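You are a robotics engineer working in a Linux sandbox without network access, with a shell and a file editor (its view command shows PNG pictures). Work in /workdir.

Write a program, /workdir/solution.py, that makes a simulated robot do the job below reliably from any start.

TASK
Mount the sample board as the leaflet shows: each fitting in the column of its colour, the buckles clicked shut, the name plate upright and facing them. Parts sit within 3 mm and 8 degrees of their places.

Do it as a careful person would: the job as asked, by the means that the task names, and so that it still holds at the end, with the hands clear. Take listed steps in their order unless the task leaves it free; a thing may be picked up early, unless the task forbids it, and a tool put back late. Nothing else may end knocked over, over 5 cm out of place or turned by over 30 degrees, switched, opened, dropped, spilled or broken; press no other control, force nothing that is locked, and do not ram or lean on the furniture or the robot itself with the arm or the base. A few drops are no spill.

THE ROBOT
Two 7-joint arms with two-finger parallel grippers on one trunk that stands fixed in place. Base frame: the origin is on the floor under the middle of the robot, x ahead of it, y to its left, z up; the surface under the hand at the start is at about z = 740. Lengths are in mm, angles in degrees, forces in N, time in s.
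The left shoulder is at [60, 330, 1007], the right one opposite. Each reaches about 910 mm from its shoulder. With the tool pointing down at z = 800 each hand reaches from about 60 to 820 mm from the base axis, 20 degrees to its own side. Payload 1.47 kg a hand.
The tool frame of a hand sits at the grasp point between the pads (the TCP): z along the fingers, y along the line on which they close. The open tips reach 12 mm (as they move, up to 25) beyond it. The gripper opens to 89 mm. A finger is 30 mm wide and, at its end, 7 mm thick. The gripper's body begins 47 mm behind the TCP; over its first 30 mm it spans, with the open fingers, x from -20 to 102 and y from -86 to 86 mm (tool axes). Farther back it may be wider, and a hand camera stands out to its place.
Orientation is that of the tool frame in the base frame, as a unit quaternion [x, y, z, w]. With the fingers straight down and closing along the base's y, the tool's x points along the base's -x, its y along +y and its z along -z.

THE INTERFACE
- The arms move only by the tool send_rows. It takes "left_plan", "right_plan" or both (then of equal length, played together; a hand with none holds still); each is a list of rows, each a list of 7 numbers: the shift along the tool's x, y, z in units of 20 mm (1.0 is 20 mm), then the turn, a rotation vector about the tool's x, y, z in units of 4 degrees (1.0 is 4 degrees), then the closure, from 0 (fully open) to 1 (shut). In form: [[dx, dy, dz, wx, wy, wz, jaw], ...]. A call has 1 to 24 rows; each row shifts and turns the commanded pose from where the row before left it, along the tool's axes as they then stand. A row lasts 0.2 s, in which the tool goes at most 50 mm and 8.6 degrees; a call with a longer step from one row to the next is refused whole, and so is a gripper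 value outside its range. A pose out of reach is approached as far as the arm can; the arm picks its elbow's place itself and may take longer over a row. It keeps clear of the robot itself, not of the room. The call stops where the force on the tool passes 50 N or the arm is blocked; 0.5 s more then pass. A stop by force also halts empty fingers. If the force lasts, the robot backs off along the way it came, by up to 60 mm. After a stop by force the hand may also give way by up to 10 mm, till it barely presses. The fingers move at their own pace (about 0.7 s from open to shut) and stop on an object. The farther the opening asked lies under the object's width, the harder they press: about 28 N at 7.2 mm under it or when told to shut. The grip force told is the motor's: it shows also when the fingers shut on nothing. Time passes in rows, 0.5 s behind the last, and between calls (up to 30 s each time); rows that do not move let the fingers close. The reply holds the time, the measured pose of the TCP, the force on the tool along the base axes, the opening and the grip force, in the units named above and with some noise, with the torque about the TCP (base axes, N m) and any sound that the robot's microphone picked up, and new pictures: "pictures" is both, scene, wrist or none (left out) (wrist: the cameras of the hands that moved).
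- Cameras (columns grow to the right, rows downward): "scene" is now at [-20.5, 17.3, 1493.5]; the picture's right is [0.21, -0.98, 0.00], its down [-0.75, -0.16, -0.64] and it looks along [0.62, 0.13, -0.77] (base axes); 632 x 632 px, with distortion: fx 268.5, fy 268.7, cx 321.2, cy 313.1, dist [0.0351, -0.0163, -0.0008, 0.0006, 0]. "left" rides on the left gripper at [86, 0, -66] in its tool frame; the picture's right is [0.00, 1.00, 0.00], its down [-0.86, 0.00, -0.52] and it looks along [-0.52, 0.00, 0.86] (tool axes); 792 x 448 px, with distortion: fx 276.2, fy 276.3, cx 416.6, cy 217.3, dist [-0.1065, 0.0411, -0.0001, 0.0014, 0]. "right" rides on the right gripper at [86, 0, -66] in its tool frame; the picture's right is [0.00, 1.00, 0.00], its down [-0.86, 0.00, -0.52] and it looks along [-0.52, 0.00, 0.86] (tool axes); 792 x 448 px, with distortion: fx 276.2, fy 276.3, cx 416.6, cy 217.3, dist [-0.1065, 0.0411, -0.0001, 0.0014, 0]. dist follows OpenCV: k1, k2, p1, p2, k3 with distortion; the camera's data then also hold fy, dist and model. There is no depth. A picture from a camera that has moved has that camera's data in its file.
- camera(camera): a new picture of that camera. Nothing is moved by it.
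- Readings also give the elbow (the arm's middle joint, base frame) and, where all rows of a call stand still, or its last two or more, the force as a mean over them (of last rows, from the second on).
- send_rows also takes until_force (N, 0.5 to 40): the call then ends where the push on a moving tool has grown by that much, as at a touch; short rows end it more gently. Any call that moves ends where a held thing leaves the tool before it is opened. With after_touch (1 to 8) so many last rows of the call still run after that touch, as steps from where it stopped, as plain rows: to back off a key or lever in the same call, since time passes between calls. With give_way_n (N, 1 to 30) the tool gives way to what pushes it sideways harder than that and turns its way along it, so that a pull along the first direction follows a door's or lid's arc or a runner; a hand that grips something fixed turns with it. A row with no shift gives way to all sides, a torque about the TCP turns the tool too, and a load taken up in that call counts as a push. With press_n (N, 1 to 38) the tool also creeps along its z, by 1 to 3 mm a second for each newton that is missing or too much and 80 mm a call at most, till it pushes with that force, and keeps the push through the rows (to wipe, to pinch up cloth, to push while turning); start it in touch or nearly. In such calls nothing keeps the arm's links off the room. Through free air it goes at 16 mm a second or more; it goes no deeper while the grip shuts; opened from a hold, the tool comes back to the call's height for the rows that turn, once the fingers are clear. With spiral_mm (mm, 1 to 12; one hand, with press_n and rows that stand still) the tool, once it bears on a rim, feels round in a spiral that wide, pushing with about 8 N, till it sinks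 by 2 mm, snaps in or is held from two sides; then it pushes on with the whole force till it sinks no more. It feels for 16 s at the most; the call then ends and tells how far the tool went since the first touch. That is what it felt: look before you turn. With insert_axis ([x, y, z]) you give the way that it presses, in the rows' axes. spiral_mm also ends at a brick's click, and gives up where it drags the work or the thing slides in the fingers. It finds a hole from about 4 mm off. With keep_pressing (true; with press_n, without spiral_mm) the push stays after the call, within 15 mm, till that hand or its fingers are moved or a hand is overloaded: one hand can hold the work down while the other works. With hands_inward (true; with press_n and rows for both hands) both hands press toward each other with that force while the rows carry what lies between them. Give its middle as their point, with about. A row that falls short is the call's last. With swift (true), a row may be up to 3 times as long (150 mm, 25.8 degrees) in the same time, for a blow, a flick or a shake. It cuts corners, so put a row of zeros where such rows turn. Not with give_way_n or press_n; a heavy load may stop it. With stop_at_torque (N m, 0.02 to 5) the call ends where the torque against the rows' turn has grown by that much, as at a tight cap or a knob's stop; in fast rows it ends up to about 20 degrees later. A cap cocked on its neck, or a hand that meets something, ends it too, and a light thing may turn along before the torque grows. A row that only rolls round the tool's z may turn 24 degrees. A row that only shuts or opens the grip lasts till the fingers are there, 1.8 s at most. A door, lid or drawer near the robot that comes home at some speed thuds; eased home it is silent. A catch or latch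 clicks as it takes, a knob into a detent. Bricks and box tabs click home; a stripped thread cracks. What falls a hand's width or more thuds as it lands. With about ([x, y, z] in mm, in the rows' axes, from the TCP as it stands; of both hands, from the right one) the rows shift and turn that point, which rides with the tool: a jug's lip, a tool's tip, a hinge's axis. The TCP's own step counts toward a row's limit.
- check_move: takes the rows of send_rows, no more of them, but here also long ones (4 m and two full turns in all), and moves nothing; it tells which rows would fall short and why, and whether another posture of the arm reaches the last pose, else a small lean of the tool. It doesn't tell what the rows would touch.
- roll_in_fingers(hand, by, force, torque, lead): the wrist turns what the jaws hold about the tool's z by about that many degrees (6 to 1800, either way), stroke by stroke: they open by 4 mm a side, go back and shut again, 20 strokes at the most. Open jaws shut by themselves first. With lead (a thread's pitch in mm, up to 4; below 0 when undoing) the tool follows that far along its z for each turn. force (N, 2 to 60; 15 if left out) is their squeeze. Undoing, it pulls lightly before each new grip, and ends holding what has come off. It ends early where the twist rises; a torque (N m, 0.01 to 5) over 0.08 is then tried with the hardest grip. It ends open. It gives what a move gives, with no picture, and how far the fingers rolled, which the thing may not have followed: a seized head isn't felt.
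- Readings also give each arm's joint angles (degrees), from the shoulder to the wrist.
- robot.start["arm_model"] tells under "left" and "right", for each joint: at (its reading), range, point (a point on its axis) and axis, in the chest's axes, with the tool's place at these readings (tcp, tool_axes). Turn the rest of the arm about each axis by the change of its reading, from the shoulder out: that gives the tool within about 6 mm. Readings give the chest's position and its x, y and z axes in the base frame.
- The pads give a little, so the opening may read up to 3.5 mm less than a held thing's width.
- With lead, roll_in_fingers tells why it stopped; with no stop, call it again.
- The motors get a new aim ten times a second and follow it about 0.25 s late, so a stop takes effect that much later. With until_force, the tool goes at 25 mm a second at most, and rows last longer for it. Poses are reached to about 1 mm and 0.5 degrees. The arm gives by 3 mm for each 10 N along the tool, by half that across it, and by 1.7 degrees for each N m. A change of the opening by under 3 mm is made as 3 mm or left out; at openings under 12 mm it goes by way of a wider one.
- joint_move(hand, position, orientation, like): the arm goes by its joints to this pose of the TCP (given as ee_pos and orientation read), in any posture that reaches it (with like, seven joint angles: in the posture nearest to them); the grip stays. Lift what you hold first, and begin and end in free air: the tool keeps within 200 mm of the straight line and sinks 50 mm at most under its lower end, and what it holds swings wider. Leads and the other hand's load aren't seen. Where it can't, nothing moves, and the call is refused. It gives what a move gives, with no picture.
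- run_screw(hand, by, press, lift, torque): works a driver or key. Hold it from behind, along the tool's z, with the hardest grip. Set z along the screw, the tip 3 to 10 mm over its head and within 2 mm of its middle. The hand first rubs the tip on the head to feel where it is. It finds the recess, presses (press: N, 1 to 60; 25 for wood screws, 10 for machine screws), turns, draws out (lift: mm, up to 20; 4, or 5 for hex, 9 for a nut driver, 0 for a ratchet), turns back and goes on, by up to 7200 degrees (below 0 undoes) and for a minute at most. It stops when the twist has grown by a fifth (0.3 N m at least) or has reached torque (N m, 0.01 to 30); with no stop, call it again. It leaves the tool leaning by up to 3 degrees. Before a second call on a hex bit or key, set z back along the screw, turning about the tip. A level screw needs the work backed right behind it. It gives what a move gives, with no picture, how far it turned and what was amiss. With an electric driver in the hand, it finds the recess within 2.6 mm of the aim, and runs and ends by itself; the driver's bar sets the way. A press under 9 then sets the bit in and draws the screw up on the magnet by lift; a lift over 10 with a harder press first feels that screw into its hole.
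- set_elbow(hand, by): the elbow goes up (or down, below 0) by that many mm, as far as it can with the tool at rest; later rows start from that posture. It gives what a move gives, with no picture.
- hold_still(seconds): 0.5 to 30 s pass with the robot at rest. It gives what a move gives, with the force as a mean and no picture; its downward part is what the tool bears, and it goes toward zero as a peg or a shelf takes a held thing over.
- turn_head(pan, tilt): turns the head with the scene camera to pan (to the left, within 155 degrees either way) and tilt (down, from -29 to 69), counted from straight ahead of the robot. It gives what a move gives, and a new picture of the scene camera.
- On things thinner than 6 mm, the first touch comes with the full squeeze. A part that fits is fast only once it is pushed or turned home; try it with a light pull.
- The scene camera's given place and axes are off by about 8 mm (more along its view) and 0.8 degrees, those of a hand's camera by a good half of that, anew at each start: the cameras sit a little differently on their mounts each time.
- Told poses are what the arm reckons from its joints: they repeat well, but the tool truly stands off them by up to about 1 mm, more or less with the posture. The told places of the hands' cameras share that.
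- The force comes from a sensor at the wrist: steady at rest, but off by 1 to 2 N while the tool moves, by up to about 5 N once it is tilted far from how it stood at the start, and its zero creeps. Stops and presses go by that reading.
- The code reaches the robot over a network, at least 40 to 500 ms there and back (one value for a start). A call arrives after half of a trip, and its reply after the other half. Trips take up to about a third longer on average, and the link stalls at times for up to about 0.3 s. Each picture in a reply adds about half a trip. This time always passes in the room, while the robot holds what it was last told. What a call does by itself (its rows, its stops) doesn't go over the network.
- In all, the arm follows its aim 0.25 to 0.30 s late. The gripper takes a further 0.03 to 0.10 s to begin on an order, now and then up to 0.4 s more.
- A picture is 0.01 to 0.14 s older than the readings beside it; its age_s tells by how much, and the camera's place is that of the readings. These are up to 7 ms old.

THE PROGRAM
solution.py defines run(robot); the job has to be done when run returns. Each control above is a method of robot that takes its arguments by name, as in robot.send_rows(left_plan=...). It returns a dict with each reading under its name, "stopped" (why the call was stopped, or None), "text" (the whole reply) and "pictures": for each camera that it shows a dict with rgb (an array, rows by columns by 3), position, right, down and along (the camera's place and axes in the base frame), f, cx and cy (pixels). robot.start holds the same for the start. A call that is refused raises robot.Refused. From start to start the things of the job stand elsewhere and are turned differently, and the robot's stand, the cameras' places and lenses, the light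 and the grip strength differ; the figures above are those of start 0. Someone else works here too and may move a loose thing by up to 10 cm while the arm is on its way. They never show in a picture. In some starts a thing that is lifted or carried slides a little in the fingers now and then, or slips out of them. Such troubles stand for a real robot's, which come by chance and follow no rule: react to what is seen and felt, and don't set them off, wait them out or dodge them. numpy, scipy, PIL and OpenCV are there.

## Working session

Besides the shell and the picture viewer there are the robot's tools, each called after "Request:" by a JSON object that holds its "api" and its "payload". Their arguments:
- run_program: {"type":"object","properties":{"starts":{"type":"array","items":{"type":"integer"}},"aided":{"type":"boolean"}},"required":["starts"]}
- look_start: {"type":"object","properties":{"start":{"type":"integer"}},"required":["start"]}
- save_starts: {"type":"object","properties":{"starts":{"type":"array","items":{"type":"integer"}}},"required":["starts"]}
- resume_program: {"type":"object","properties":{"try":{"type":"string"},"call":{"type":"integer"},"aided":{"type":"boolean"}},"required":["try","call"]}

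Start 0 reads:
time_s: 0.0
left_ee_pos: [415.4, 203.6, 1089.5]
left_orientation: [0.0, 1.0, 0.0, 0.0]
left_contact_force: [0.0, 0.0, 0.0]
left_moment: [0.0, 0.0, 0.0]
left_width: 88.8
left_grip_force: 0.0
left_joint angles: [68.6, -26.3, -38.0, 115.8, -15.8, 85.6, -145.1]
left_elbow: [56.1, 428.1, 1287.8]
right_ee_pos: [382.7, -82.5, 1080.7]
right_orientation: [0.0, 1.0, 0.0, 0.0]
right_contact_force: [0.0, 0.0, 0.0]
right_moment: [0.0, 0.0, 0.0]
right_width: 88.8
right_grip_force: 0.1
right_joint angles: [46.3, -14.1, -7.7, 112.8, -1.9, 81.2, -140.8]
right_elbow: [51.0, -349.8, 1304.1]
chest position: [0.0, 0.0, 1007.0]
chest axes: [[1.0, 0.0, 0.0], [0.0, 1.0, 0.0], [0.0, 0.0, 1.0]]
head pan, tilt: [12.0, 50.4]
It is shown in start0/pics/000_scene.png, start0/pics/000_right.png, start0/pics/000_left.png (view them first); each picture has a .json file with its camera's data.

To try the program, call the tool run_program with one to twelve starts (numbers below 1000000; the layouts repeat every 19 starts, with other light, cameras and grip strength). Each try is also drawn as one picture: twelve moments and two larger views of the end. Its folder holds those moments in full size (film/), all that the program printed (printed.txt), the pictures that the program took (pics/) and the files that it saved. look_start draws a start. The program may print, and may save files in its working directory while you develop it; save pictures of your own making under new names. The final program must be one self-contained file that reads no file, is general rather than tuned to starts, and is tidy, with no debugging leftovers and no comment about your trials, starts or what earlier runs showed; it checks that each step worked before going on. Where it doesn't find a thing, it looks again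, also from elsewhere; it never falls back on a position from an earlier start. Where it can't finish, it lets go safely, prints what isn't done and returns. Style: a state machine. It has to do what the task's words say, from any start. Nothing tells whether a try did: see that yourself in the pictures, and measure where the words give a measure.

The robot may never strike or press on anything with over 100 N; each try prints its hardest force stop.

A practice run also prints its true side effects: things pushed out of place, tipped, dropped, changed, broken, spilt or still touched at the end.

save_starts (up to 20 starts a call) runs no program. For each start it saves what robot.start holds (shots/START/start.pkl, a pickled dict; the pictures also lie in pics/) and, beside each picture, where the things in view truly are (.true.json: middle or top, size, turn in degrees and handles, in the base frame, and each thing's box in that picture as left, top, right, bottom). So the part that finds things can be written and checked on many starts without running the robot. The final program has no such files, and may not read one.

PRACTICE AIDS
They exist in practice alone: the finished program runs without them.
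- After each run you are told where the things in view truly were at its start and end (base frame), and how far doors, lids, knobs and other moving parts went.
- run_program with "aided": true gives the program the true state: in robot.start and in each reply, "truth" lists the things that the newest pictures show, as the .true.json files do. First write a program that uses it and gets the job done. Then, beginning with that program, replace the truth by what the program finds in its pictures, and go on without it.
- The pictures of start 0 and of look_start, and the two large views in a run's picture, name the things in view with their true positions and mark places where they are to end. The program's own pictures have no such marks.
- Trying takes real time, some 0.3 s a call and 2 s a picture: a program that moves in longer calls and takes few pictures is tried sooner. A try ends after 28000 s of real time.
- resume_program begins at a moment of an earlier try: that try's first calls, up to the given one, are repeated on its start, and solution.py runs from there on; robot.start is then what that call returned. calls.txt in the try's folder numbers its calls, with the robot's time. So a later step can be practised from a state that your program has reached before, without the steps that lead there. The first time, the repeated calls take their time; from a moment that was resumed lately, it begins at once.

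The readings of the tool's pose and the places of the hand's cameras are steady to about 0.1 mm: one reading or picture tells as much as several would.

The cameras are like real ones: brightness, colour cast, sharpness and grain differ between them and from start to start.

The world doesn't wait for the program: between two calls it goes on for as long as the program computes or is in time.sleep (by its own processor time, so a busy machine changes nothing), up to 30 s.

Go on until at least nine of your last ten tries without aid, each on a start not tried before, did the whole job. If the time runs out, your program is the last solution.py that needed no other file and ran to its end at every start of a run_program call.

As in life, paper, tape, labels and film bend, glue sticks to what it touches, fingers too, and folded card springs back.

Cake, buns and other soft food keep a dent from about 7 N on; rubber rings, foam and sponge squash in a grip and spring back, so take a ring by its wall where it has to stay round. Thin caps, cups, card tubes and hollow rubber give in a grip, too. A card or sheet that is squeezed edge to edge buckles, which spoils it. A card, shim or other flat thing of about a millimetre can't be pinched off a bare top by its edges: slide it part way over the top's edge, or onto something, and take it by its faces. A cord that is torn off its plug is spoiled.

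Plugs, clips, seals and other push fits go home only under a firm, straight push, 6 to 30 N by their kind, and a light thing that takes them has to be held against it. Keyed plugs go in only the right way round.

```bash
cd /workdir; ls -laR . | head -50; cat start0/pics/*.json; nproc; free -g
```

```text
.:
total 16
drwxr-xr-x  4 agent agent 4096 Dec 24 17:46 .
drwxr-xr-x 22 root  root  4096 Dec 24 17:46 ..
drwxr-xr-x  2 agent agent 4096 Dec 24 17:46 pics
drwxr-xr-x  3 agent agent 4096 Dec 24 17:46 start0

./pics:
total 8
drwxr-xr-x 2 agent agent 4096 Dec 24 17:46 .
drwxr-xr-x 4 agent agent 4096 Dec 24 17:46 ..

./start0:
total 12
drwxr-xr-x 3 agent agent 4096 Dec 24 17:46 .
drwxr-xr-x 4 agent agent 4096 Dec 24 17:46 ..
drwxr-xr-x 2 agent agent 4096 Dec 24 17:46 pics

./start0/pics:
total 1540
drwxr-xr-x 2 agent agent   4096 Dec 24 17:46 .
drwxr-xr-x 3 agent agent   4096 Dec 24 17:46 ..
-rw-r--r-- 1 agent agent    269 Jan  1  1970 000_left.json
-rw-r--r-- 1 agent agent 573747 Jan  1  1970 000_left.png
-rw-r--r-- 1 agent agent    273 Jan  1  1970 000_right.json
-rw-r--r-- 1 agent agent 434745 Jan  1  1970 000_right.png
-rw-r--r-- 1 agent agent    274 Jan  1  1970 000_scene.json
-rw-r--r-- 1 agent agent 537599 Jan  1  1970 000_scene.png
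{"position": [328.8, 203.8, 1156.3], "right": [0.0, 1.0, 0.0006], "down": [0.8566, -0.0004, 0.5159], "along": [0.5159, 0.0004, -0.8566], "f": 276.2, "cx": 416.6, "cy": 217.3, "fy": 276.3, "dist": [-0.1065, 0.0411, -0.0001, 0.0014, 0], "model": "radial", "age_s": 0.037}{"position": [296.0, -83.5, 1146.1], "right": [0.0012, 1.0, 0.0003], "down": [0.8568, -0.0012, 0.5155], "along": [0.5155, -0.0003, -0.8568], "f": 276.2, "cx": 416.6, "cy": 217.3, "fy": 276.3, "dist": [-0.1065, 0.0411, -0.0001, 0.0014, 0], "model": "radial", "age_s": 0.048}{"position": [-20.5, 17.3, 1493.5], "right": [0.2074, -0.9783, 0.0], "down": [-0.7539, -0.1598, -0.6373], "along": [0.6234, 0.1322, -0.7706], "f": 268.5, "cx": 321.2, "cy": 313.1, "fy": 268.7, "dist": [0.0351, -0.0163, -0.0008, 0.0006, 0], "model": "radial", "age_s": 0.027}2
               total        used        free      shared  buff/cache   available
Mem:               3           0           3           0           0           3
Swap:              0           0           0
```

View /workdir/start0/pics/000_scene.png

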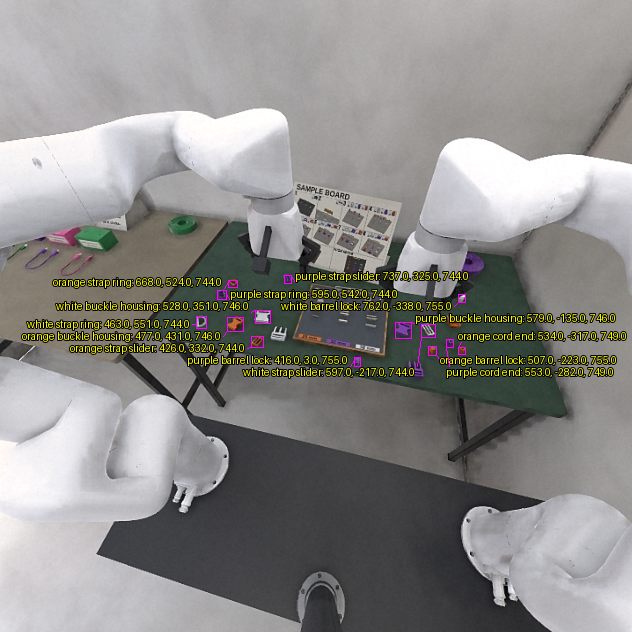

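View /workdir/start0/pics/000_right.png

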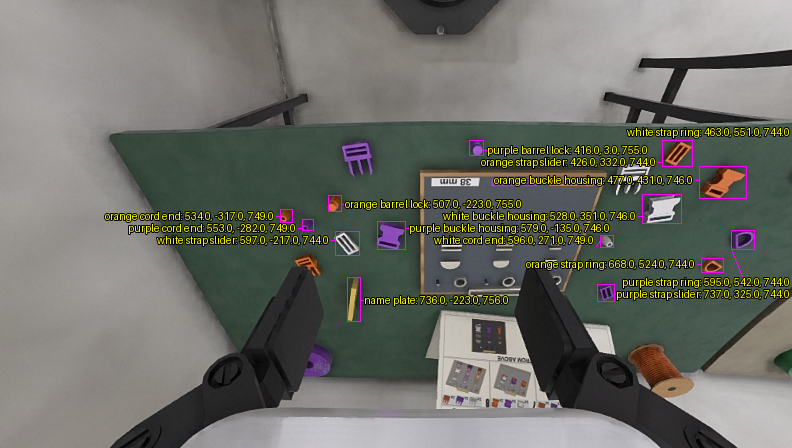

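View /workdir/start0/pics/000_left.png

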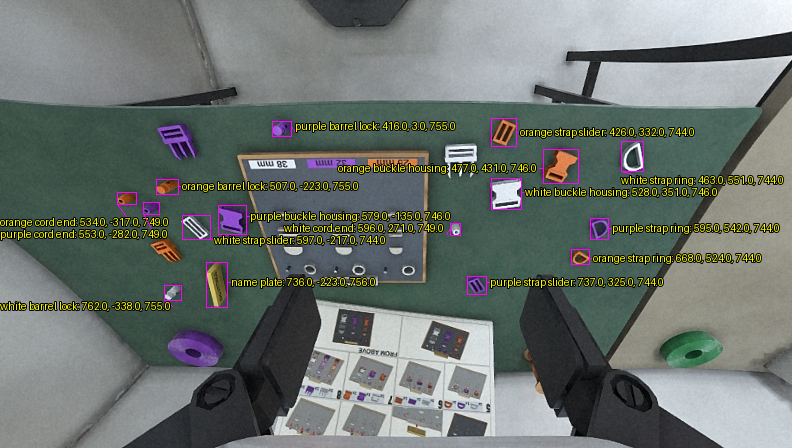

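Request:
{"api": "save_starts", "payload": {"starts": [0,1,2,3,4,5,6,7,8,9,10,11,12,13,14,15,16,17,18]}}

```text
shots/0: start.pkl, pics/000_scene.true.json, pics/000_right.true.json, pics/000_left.true.json
shots/1: start.pkl, pics/000_scene.true.json, pics/000_right.true.json, pics/000_left.true.json
shots/2: start.pkl, pics/000_scene.true.json, pics/000_right.true.json, pics/000_left.true.json
shots/3: start.pkl, pics/000_scene.true.json, pics/000_right.true.json, pics/000_left.true.json
shots/4: start.pkl, pics/000_scene.true.json, pics/000_right.true.json, pics/000_left.true.json
shots/5: start.pkl, pics/000_scene.true.json, pics/000_right.true.json, pics/000_left.true.json
shots/6: start.pkl, pics/000_scene.true.json, pics/000_right.true.json, pics/000_left.true.json
shots/7: start.pkl, pics/000_scene.true.json, pics/000_right.true.json, pics/000_left.true.json
shots/8: start.pkl, pics/000_scene.true.json, pics/000_right.true.json, pics/000_left.true.json
shots/9: start.pkl, pics/000_scene.true.json, pics/000_right.true.json, pics/000_left.true.json
shots/10: start.pkl, pics/000_scene.true.json, pics/000_right.true.json, pics/000_left.true.json
shots/11: start.pkl, pics/000_scene.true.json, pics/000_right.true.json, pics/000_left.true.json
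shots/12: start.pkl, pics/000_scene.true.json, pics/000_right.true.json, pics/000_left.true.json
shots/13: start.pkl, pics/000_scene.true.json, pics/000_right.true.json, pics/000_left.true.json
shots/14: start.pkl, pics/000_scene.true.json, pics/000_right.true.json, pics/000_left.true.json
shots/15: start.pkl, pics/000_scene.true.json, pics/000_right.true.json, pics/000_left.true.json
shots/16: start.pkl, pics/000_scene.true.json, pics/000_right.true.json, pics/000_left.true.json
shots/17: start.pkl, pics/000_scene.true.json, pics/000_right.true.json, pics/000_left.true.json
shots/18: start.pkl, pics/000_scene.true.json, pics/000_right.true.json, pics/000_left.true.json
```

```bash
cd /workdir; ls -R shots/0; cat shots/0/pics/000_left.true.json; echo; python3 -c "
import pickle
d=pickle.load(open('shots/0/start.pkl','rb'))
for k,v in d.items():
    if k=='pictures':
        for c,p in v.items(): print(c,{a:(b if a!='rgb' else b.shape) for a,b in p.items()})
    else: print(k,':',v)
"; python3 -c "import cv2, scipy, numpy, sys; print(cv2.__version__, scipy.__version__, numpy.__version__, sys.version)"; pip list 2>/dev/null
```

```text
shots/0:
pics
start.pkl

shots/0/pics:
000_left.json
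000_left.png
000_left.true.json
000_right.json
000_right.png
000_right.true.json
000_scene.json
000_scene.png
000_scene.true.json
{"time_s": 0.0, "things": [{"name": "orange buckle housing", "centre": [477.0, 431.0, 746.0], "size": [35.0, 12.0, 46.0], "yaw": -107.0, "tilt": 90, "foot_top_z": [740.0, 752.0], "box": [543, 149, 578, 183]}, {"name": "orange strap slider", "centre": [426.0, 332.0, 744.0], "size": [33.0, 24.0, 8.0], "yaw": 161.0, "tilt": 0, "foot_top_z": [740.0, 748.0], "box": [491, 118, 516, 146]}, {"name": "orange strap ring", "centre": [668.0, 524.0, 744.0], "size": [34.0, 26.0, 8.0], "yaw": -119.0, "tilt": 0, "foot_top_z": [740.0, 748.0], "box": [571, 249, 589, 264]}, {"name": "orange barrel lock", "centre": [507.0, -223.0, 755.0], "size": [16.0, 16.0, 30.0], "yaw": -119.0, "tilt": 0, "foot_top_z": [740.0, 770.0], "box": [156, 179, 178, 194]}, {"name": "orange cord end", "centre": [534.0, -317.0, 749.0], "size": [16.0, 15.0, 19.0], "yaw": -10.0, "tilt": 0, "foot_top_z": [740.0, 759.0], "box": [117, 192, 136, 204]}, {"name": "purple buckle housing", "centre": [579.0, -135.0, 746.0], "size": [42.0, 12.0, 46.0], "yaw": -106.0, "tilt": 90, "foot_top_z": [740.0, 752.0], "box": [218, 205, 246, 234]}, {"name": "purple strap slider", "centre": [737.0, 325.0, 744.0], "size": [40.0, 24.0, 8.0], "yaw": 31.0, "tilt": 0, "foot_top_z": [740.0, 748.0], "box": [467, 276, 486, 294]}, {"name": "purple strap ring", "centre": [595.0, 542.0, 744.0], "size": [41.0, 28.0, 8.0], "yaw": 32.0, "tilt": 0, "foot_top_z": [740.0, 748.0], "box": [590, 218, 608, 239]}, {"name": "purple barrel lock", "centre": [416.0, 3.0, 755.0], "size": [16.0, 16.0, 30.0], "yaw": -158.0, "tilt": 0, "foot_top_z": [740.0, 770.0], "box": [272, 121, 291, 136]}, {"name": "purple cord end", "centre": [553.0,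 -282.0, 749.0], "size": [16.0, 15.0, 19.0], "yaw": 176.0, "tilt": 0, "foot_top_z": [740.0, 759.0], "box": [143, 202, 159, 214]}, {"name": "white buckle housing", "centre": [528.0, 351.0, 746.0], "size": [48.0, 12.0, 46.0], "yaw": -81.0, "tilt": 90, "foot_top_z": [740.0, 752.0], "box": [491, 178, 521, 209]}, {"name": "white strap slider", "centre": [597.0, -217.0, 744.0], "size": [46.0, 24.0, 8.0], "yaw": -152.0, "tilt": 0, "foot_top_z": [740.0, 748.0], "box": [182, 215, 210, 239]}, {"name": "white strap ring", "centre": [463.0, 551.0, 744.0], "size": [47.0, 29.0, 8.0], "yaw": -149.0, "tilt": 0, "foot_top_z": [740.0, 748.0], "box": [621, 141, 643, 171]}, {"name": "white barrel lock", "centre": [762.0, -338.0, 755.0], "size": [16.0, 16.0, 30.0], "yaw": 156.0, "tilt": 0, "foot_top_z": [740.0, 770.0], "box": [164, 285, 181, 300]}, {"name": "white cord end", "centre": [596.0, 271.0, 749.0], "size": [16.0, 15.0, 19.0], "yaw": -1.0, "tilt": 0, "foot_top_z": [740.0, 759.0], "box": [450, 223, 460, 235]}, {"name": "name plate", "centre": [736.0, -223.0, 756.0], "size": [100.0, 10.0, 32.0], "yaw": 167.0, "tilt": 0, "foot_top_z": [740.0, 772.0], "box": [206, 262, 227, 307]}]}
stopped : None
text : time_s: 0.0
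left_ee_pos: [415.4, 203.6, 1089.5]
left_orientation: [0.0, 1.0, 0.0, 0.0]
left_contact_force: [0.0, 0.0, 0.0]
left_moment: [0.0, 0.0, 0.0]
left_width: 88.8
left_grip_force: 0.0
left_joint angles: [68.6, -26.3, -38.0, 115.8, -15.8, 85.6, -145.1]
left_elbow: [56.1, 428.1, 1287.8]
right_ee_pos: [382.7, -82.5, 1080.7]
right_orientation: [0.0, 1.0, 0.0, 0.0]
right_contact_force: [0.0, 0.0, 0.0]
right_moment: [0.0, 0.0, 0.0]
right_width: 88.8
right_grip_force: 0.1
right_joint angles: [46.3, -14.1, -7.7, 112.8, -1.9, 81.2, -140.8]
right_elbow: [51.0, -349.8, 1304.1]
chest position: [0.0, 0.0, 1007.0]
chest axes: [[1.0, 0.0, 0.0], [0.0, 1.0, 0.0], [0.0, 0.0, 1.0]]
head pan, tilt: [12.0, 50.4]
time_s : 0.0
left_ee_pos : [415.4, 203.6, 1089.5]
left_orientation : [0.0, 1.0, 0.0, 0.0]
left_contact_force : [0.0, 0.0, 0.0]
left_moment : [0.0, 0.0, 0.0]
left_width : 88.8
left_grip_force : 0.0
left_joint angles : [68.6, -26.3, -38.0, 115.8, -15.8, 85.6, -145.1]
left_elbow : [56.1, 428.1, 1287.8]
right_ee_pos : [382.7, -82.5, 1080.7]
right_orientation : [0.0, 1.0, 0.0, 0.0]
right_contact_force : [0.0, 0.0, 0.0]
right_moment : [0.0, 0.0, 0.0]
right_width : 88.8
right_grip_force : 0.1
right_joint angles : [46.3, -14.1, -7.7, 112.8, -1.9, 81.2, -140.8]
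right_elbow : [51.0, -349.8, 1304.1]
chest position : [0.0, 0.0, 1007.0]
chest axes : [[1.0, 0.0, 0.0], [0.0, 1.0, 0.0], [0.0, 0.0, 1.0]]
head pan, tilt : [12.0, 50.4]
scene {'position': array([ -20.5,   17.3, 1493.5]), 'right': array([ 0.2074, -0.9783,  0.    ]), 'down': array([-0.7539, -0.1598, -0.6373]), 'along': array([ 0.6234,  0.1322, -0.7706]), 'f': 268.5, 'cx': 321.2, 'cy': 313.1, 'fy': 268.7, 'dist': array([ 0.0351, -0.0163, -0.0008,  0.0006,  0.    ]), 'model': 'radial', 'age_s': 0.027, 'rgb': (632, 632, 3)}
right {'position': array([ 296. ,  -83.5, 1146.1]), 'right': array([1.2e-03, 1.0e+00, 3.0e-04]), 'down': array([ 0.8568, -0.0012,  0.5155]), 'along': array([ 5.155e-01, -3.000e-04, -8.568e-01]), 'f': 276.2, 'cx': 416.6, 'cy': 217.3, 'fy': 276.3, 'dist': array([-1.065e-01,  4.110e-02, -1.000e-04,  1.400e-03,  0.000e+00]), 'model': 'radial', 'age_s': 0.048, 'rgb': (448, 792, 3)}
left {'position': array([ 328.8,  203.8, 1156.3]), 'right': array([0.e+00, 1.e+00, 6.e-04]), 'down': array([ 8.566e-01, -4.000e-04,  5.159e-01]), 'along': array([ 5.159e-01,  4.000e-04, -8.566e-01]), 'f': 276.2, 'cx': 416.6, 'cy': 217.3, 'fy': 276.3, 'dist': array([-1.065e-01,  4.110e-02, -1.000e-04,  1.400e-03,  0.000e+00]), 'model': 'radial', 'age_s': 0.037, 'rgb': (448, 792, 3)}
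arm_model : {'left': {'at': [68.59, -26.33, -37.96, 115.85, -15.85, 85.64, -145.09], 'range': [[-175.0, 175.0], [-116.0, 118.0], [-175.0, 175.0], [-3.0, 181.0], [-175.0, 175.0], [-95.0, 178.0], [-175.0, 175.0]], 'point': [[60.0, 330.0, 0.0], [60.0, 330.0, 0.0], [12.5, 451.0, 262.6], [56.2, 428.3, 281.0], [353.1, 247.2, 329.3], [353.1, 247.2, 329.3], [415.5, 203.7, 232.3]], 'axis': [[0.0, 0.0, -1.0], [0.931, 0.3651, 0.0], [0.162, -0.413, -0.8962], [0.5328, 0.8011, -0.2729], [-0.8181, 0.57, 0.0759], [0.5716, 0.8205, -0.0006], [0.0002, 0.0005, 1.0]], 'slides': [False, False, False, False, False, False, False], 'tcp': [415.4, 203.6, 82.5], 'tool_axes': [[-1.0, -0.0008, 0.0002], [-0.0008, 1.0, -0.0005], [-0.0002, -0.0005, -1.0]]}, 'right': {'at': [46.33, -14.05, -7.66, 112.83, -1.88, 81.16, -140.81], 'range': [[-175.0, 175.0], [-116.0, 118.0], [-175.0, 175.0], [-3.0, 181.0], [-175.0, 175.0], [-95.0, 178.0], [-175.0, 175.0]], 'point': [[60.0, -330.0, 0.0], [60.0, -330.0, 0.0], [10.9, -381.5, 284.2], [50.8, -349.8, 296.9], [323.9, -130.4, 320.5], [323.9, -130.4, 320.5], [382.8, -82.4, 223.4]], 'axis': [[0.0, 0.0, 1.0], [-0.7233, 0.6905, 0.0], [-0.1677, -0.1756, 0.9701], [-0.6276, 0.7779, 0.0324], [0.7658, 0.6243, -0.1545], [-0.6319, 0.7751, -0.0001], [-0.0006, -0.0006, -1.0]], 'slides': [False, False, False, False, False, False, False], 'tcp': [382.7, -82.5, 73.6], 'tool_axes': [[-1.0, 0.0001, 0.0006], [0.0001, 1.0, -0.0006], [-0.0006, -0.0006, -1.0]]}}
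4.12.0 1.16.1 2.3.5 3.13.15 (main, Aug  5 2026, 12:25:43) [GCC 15.3.0]
```

```bash
cd /workdir; mkdir -p v; python3 -c "
from PIL import Image
import numpy as np
for c in ['left','right','scene']:
    im=Image.open(f'shots/0/pics/000_{c}.png'); print(im.size)
    im.resize((im.width*2,im.height*2),Image.LANCZOS).save(f'v/s0_{c}.png')
"; python3 -c "import torch" ; python3 -c "import sklearn"; python3 -c "import matplotlib"; which gcc g++ cc; python3 -c "import numba"
```

```text
(792, 448)
(792, 448)
(632, 632)Traceback (most recent call last):
  File "<string>", line 1, in <module>
    import torch
ModuleNotFoundError: No module named 'torch'
Traceback (most recent call last):
  File "<string>", line 1, in <module>
    import sklearn
ModuleNotFoundError: No module named 'sklearn'
Traceback (most recent call last):
  File "<string>", line 1, in <module>
    import matplotlib
ModuleNotFoundError: No module named 'matplotlib'
which: no gcc in (/usr/local/sbin:/usr/local/bin:/usr/sbin:/usr/bin:/sbin:/bin)
which: no g++ in (/usr/local/sbin:/usr/local/bin:/usr/sbin:/usr/bin:/sbin:/bin)
which: no cc in (/usr/local/sbin:/usr/local/bin:/usr/sbin:/usr/bin:/sbin:/bin)
Traceback (most recent call last):
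  File "<string>", line 1, in <module>
    import numba
ModuleNotFoundError: No module named 'numba'
```

View /workdir/v/s0_left.png

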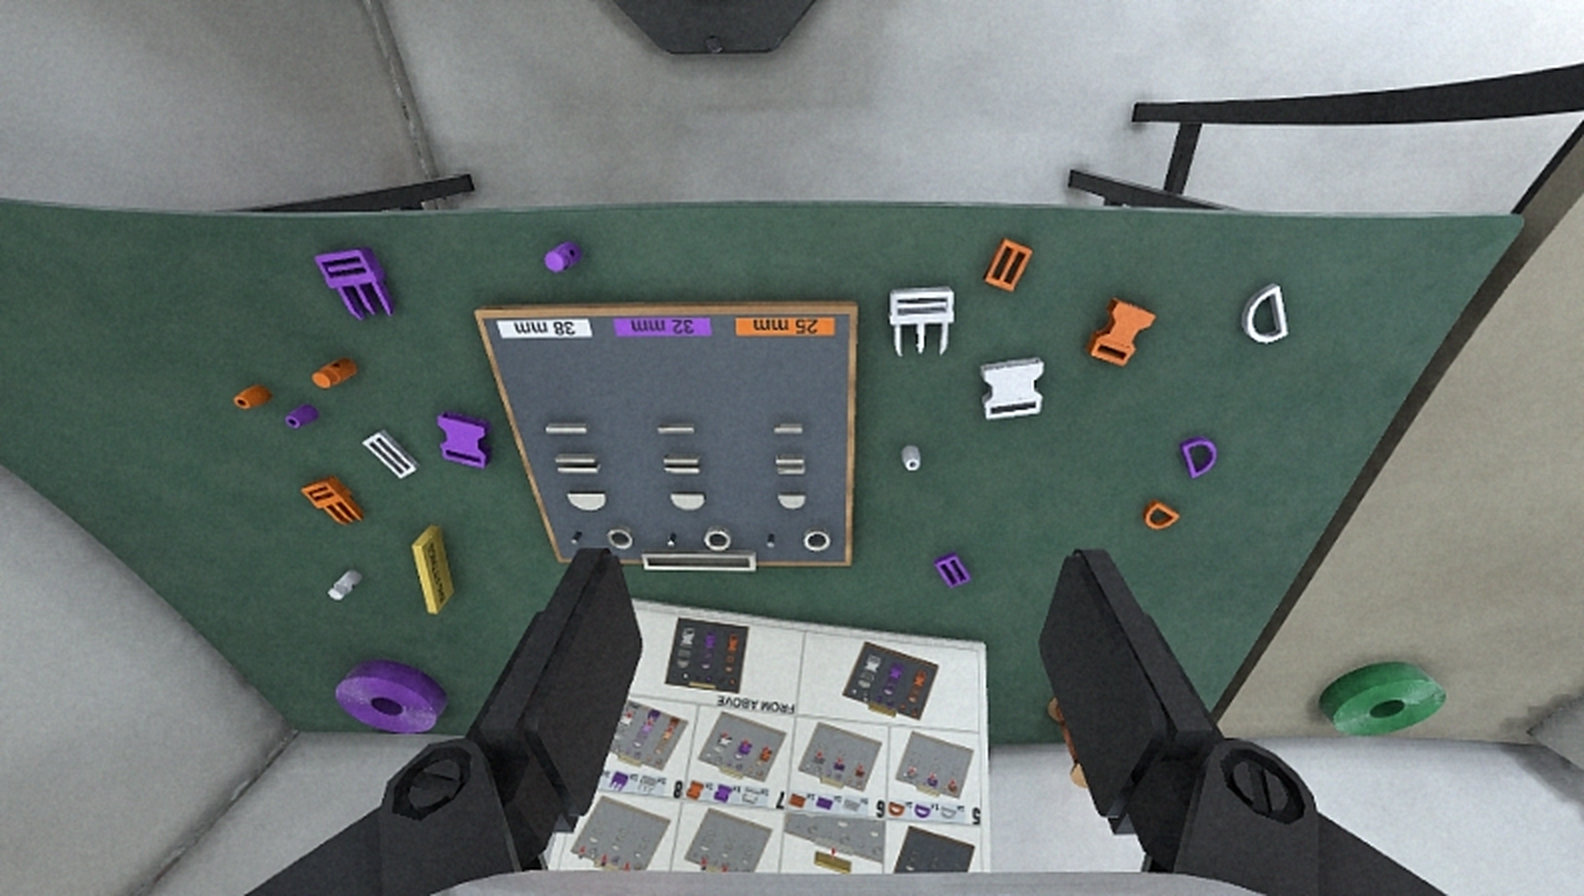

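```bash
cd /workdir; python3 -c "
from PIL import Image
import numpy as np
for k,ss in enumerate([range(1,7),range(7,13),range(13,19)]):
    M=Image.new('RGB',(792*2,448*3))
    for i,s in enumerate(ss):
        M.paste(Image.open(f'shots/{s}/pics/000_left.png'),((i%2)*792,(i//2)*448))
    M.save(f'v/m{k}.png')
"
```

```text
(no output)
```

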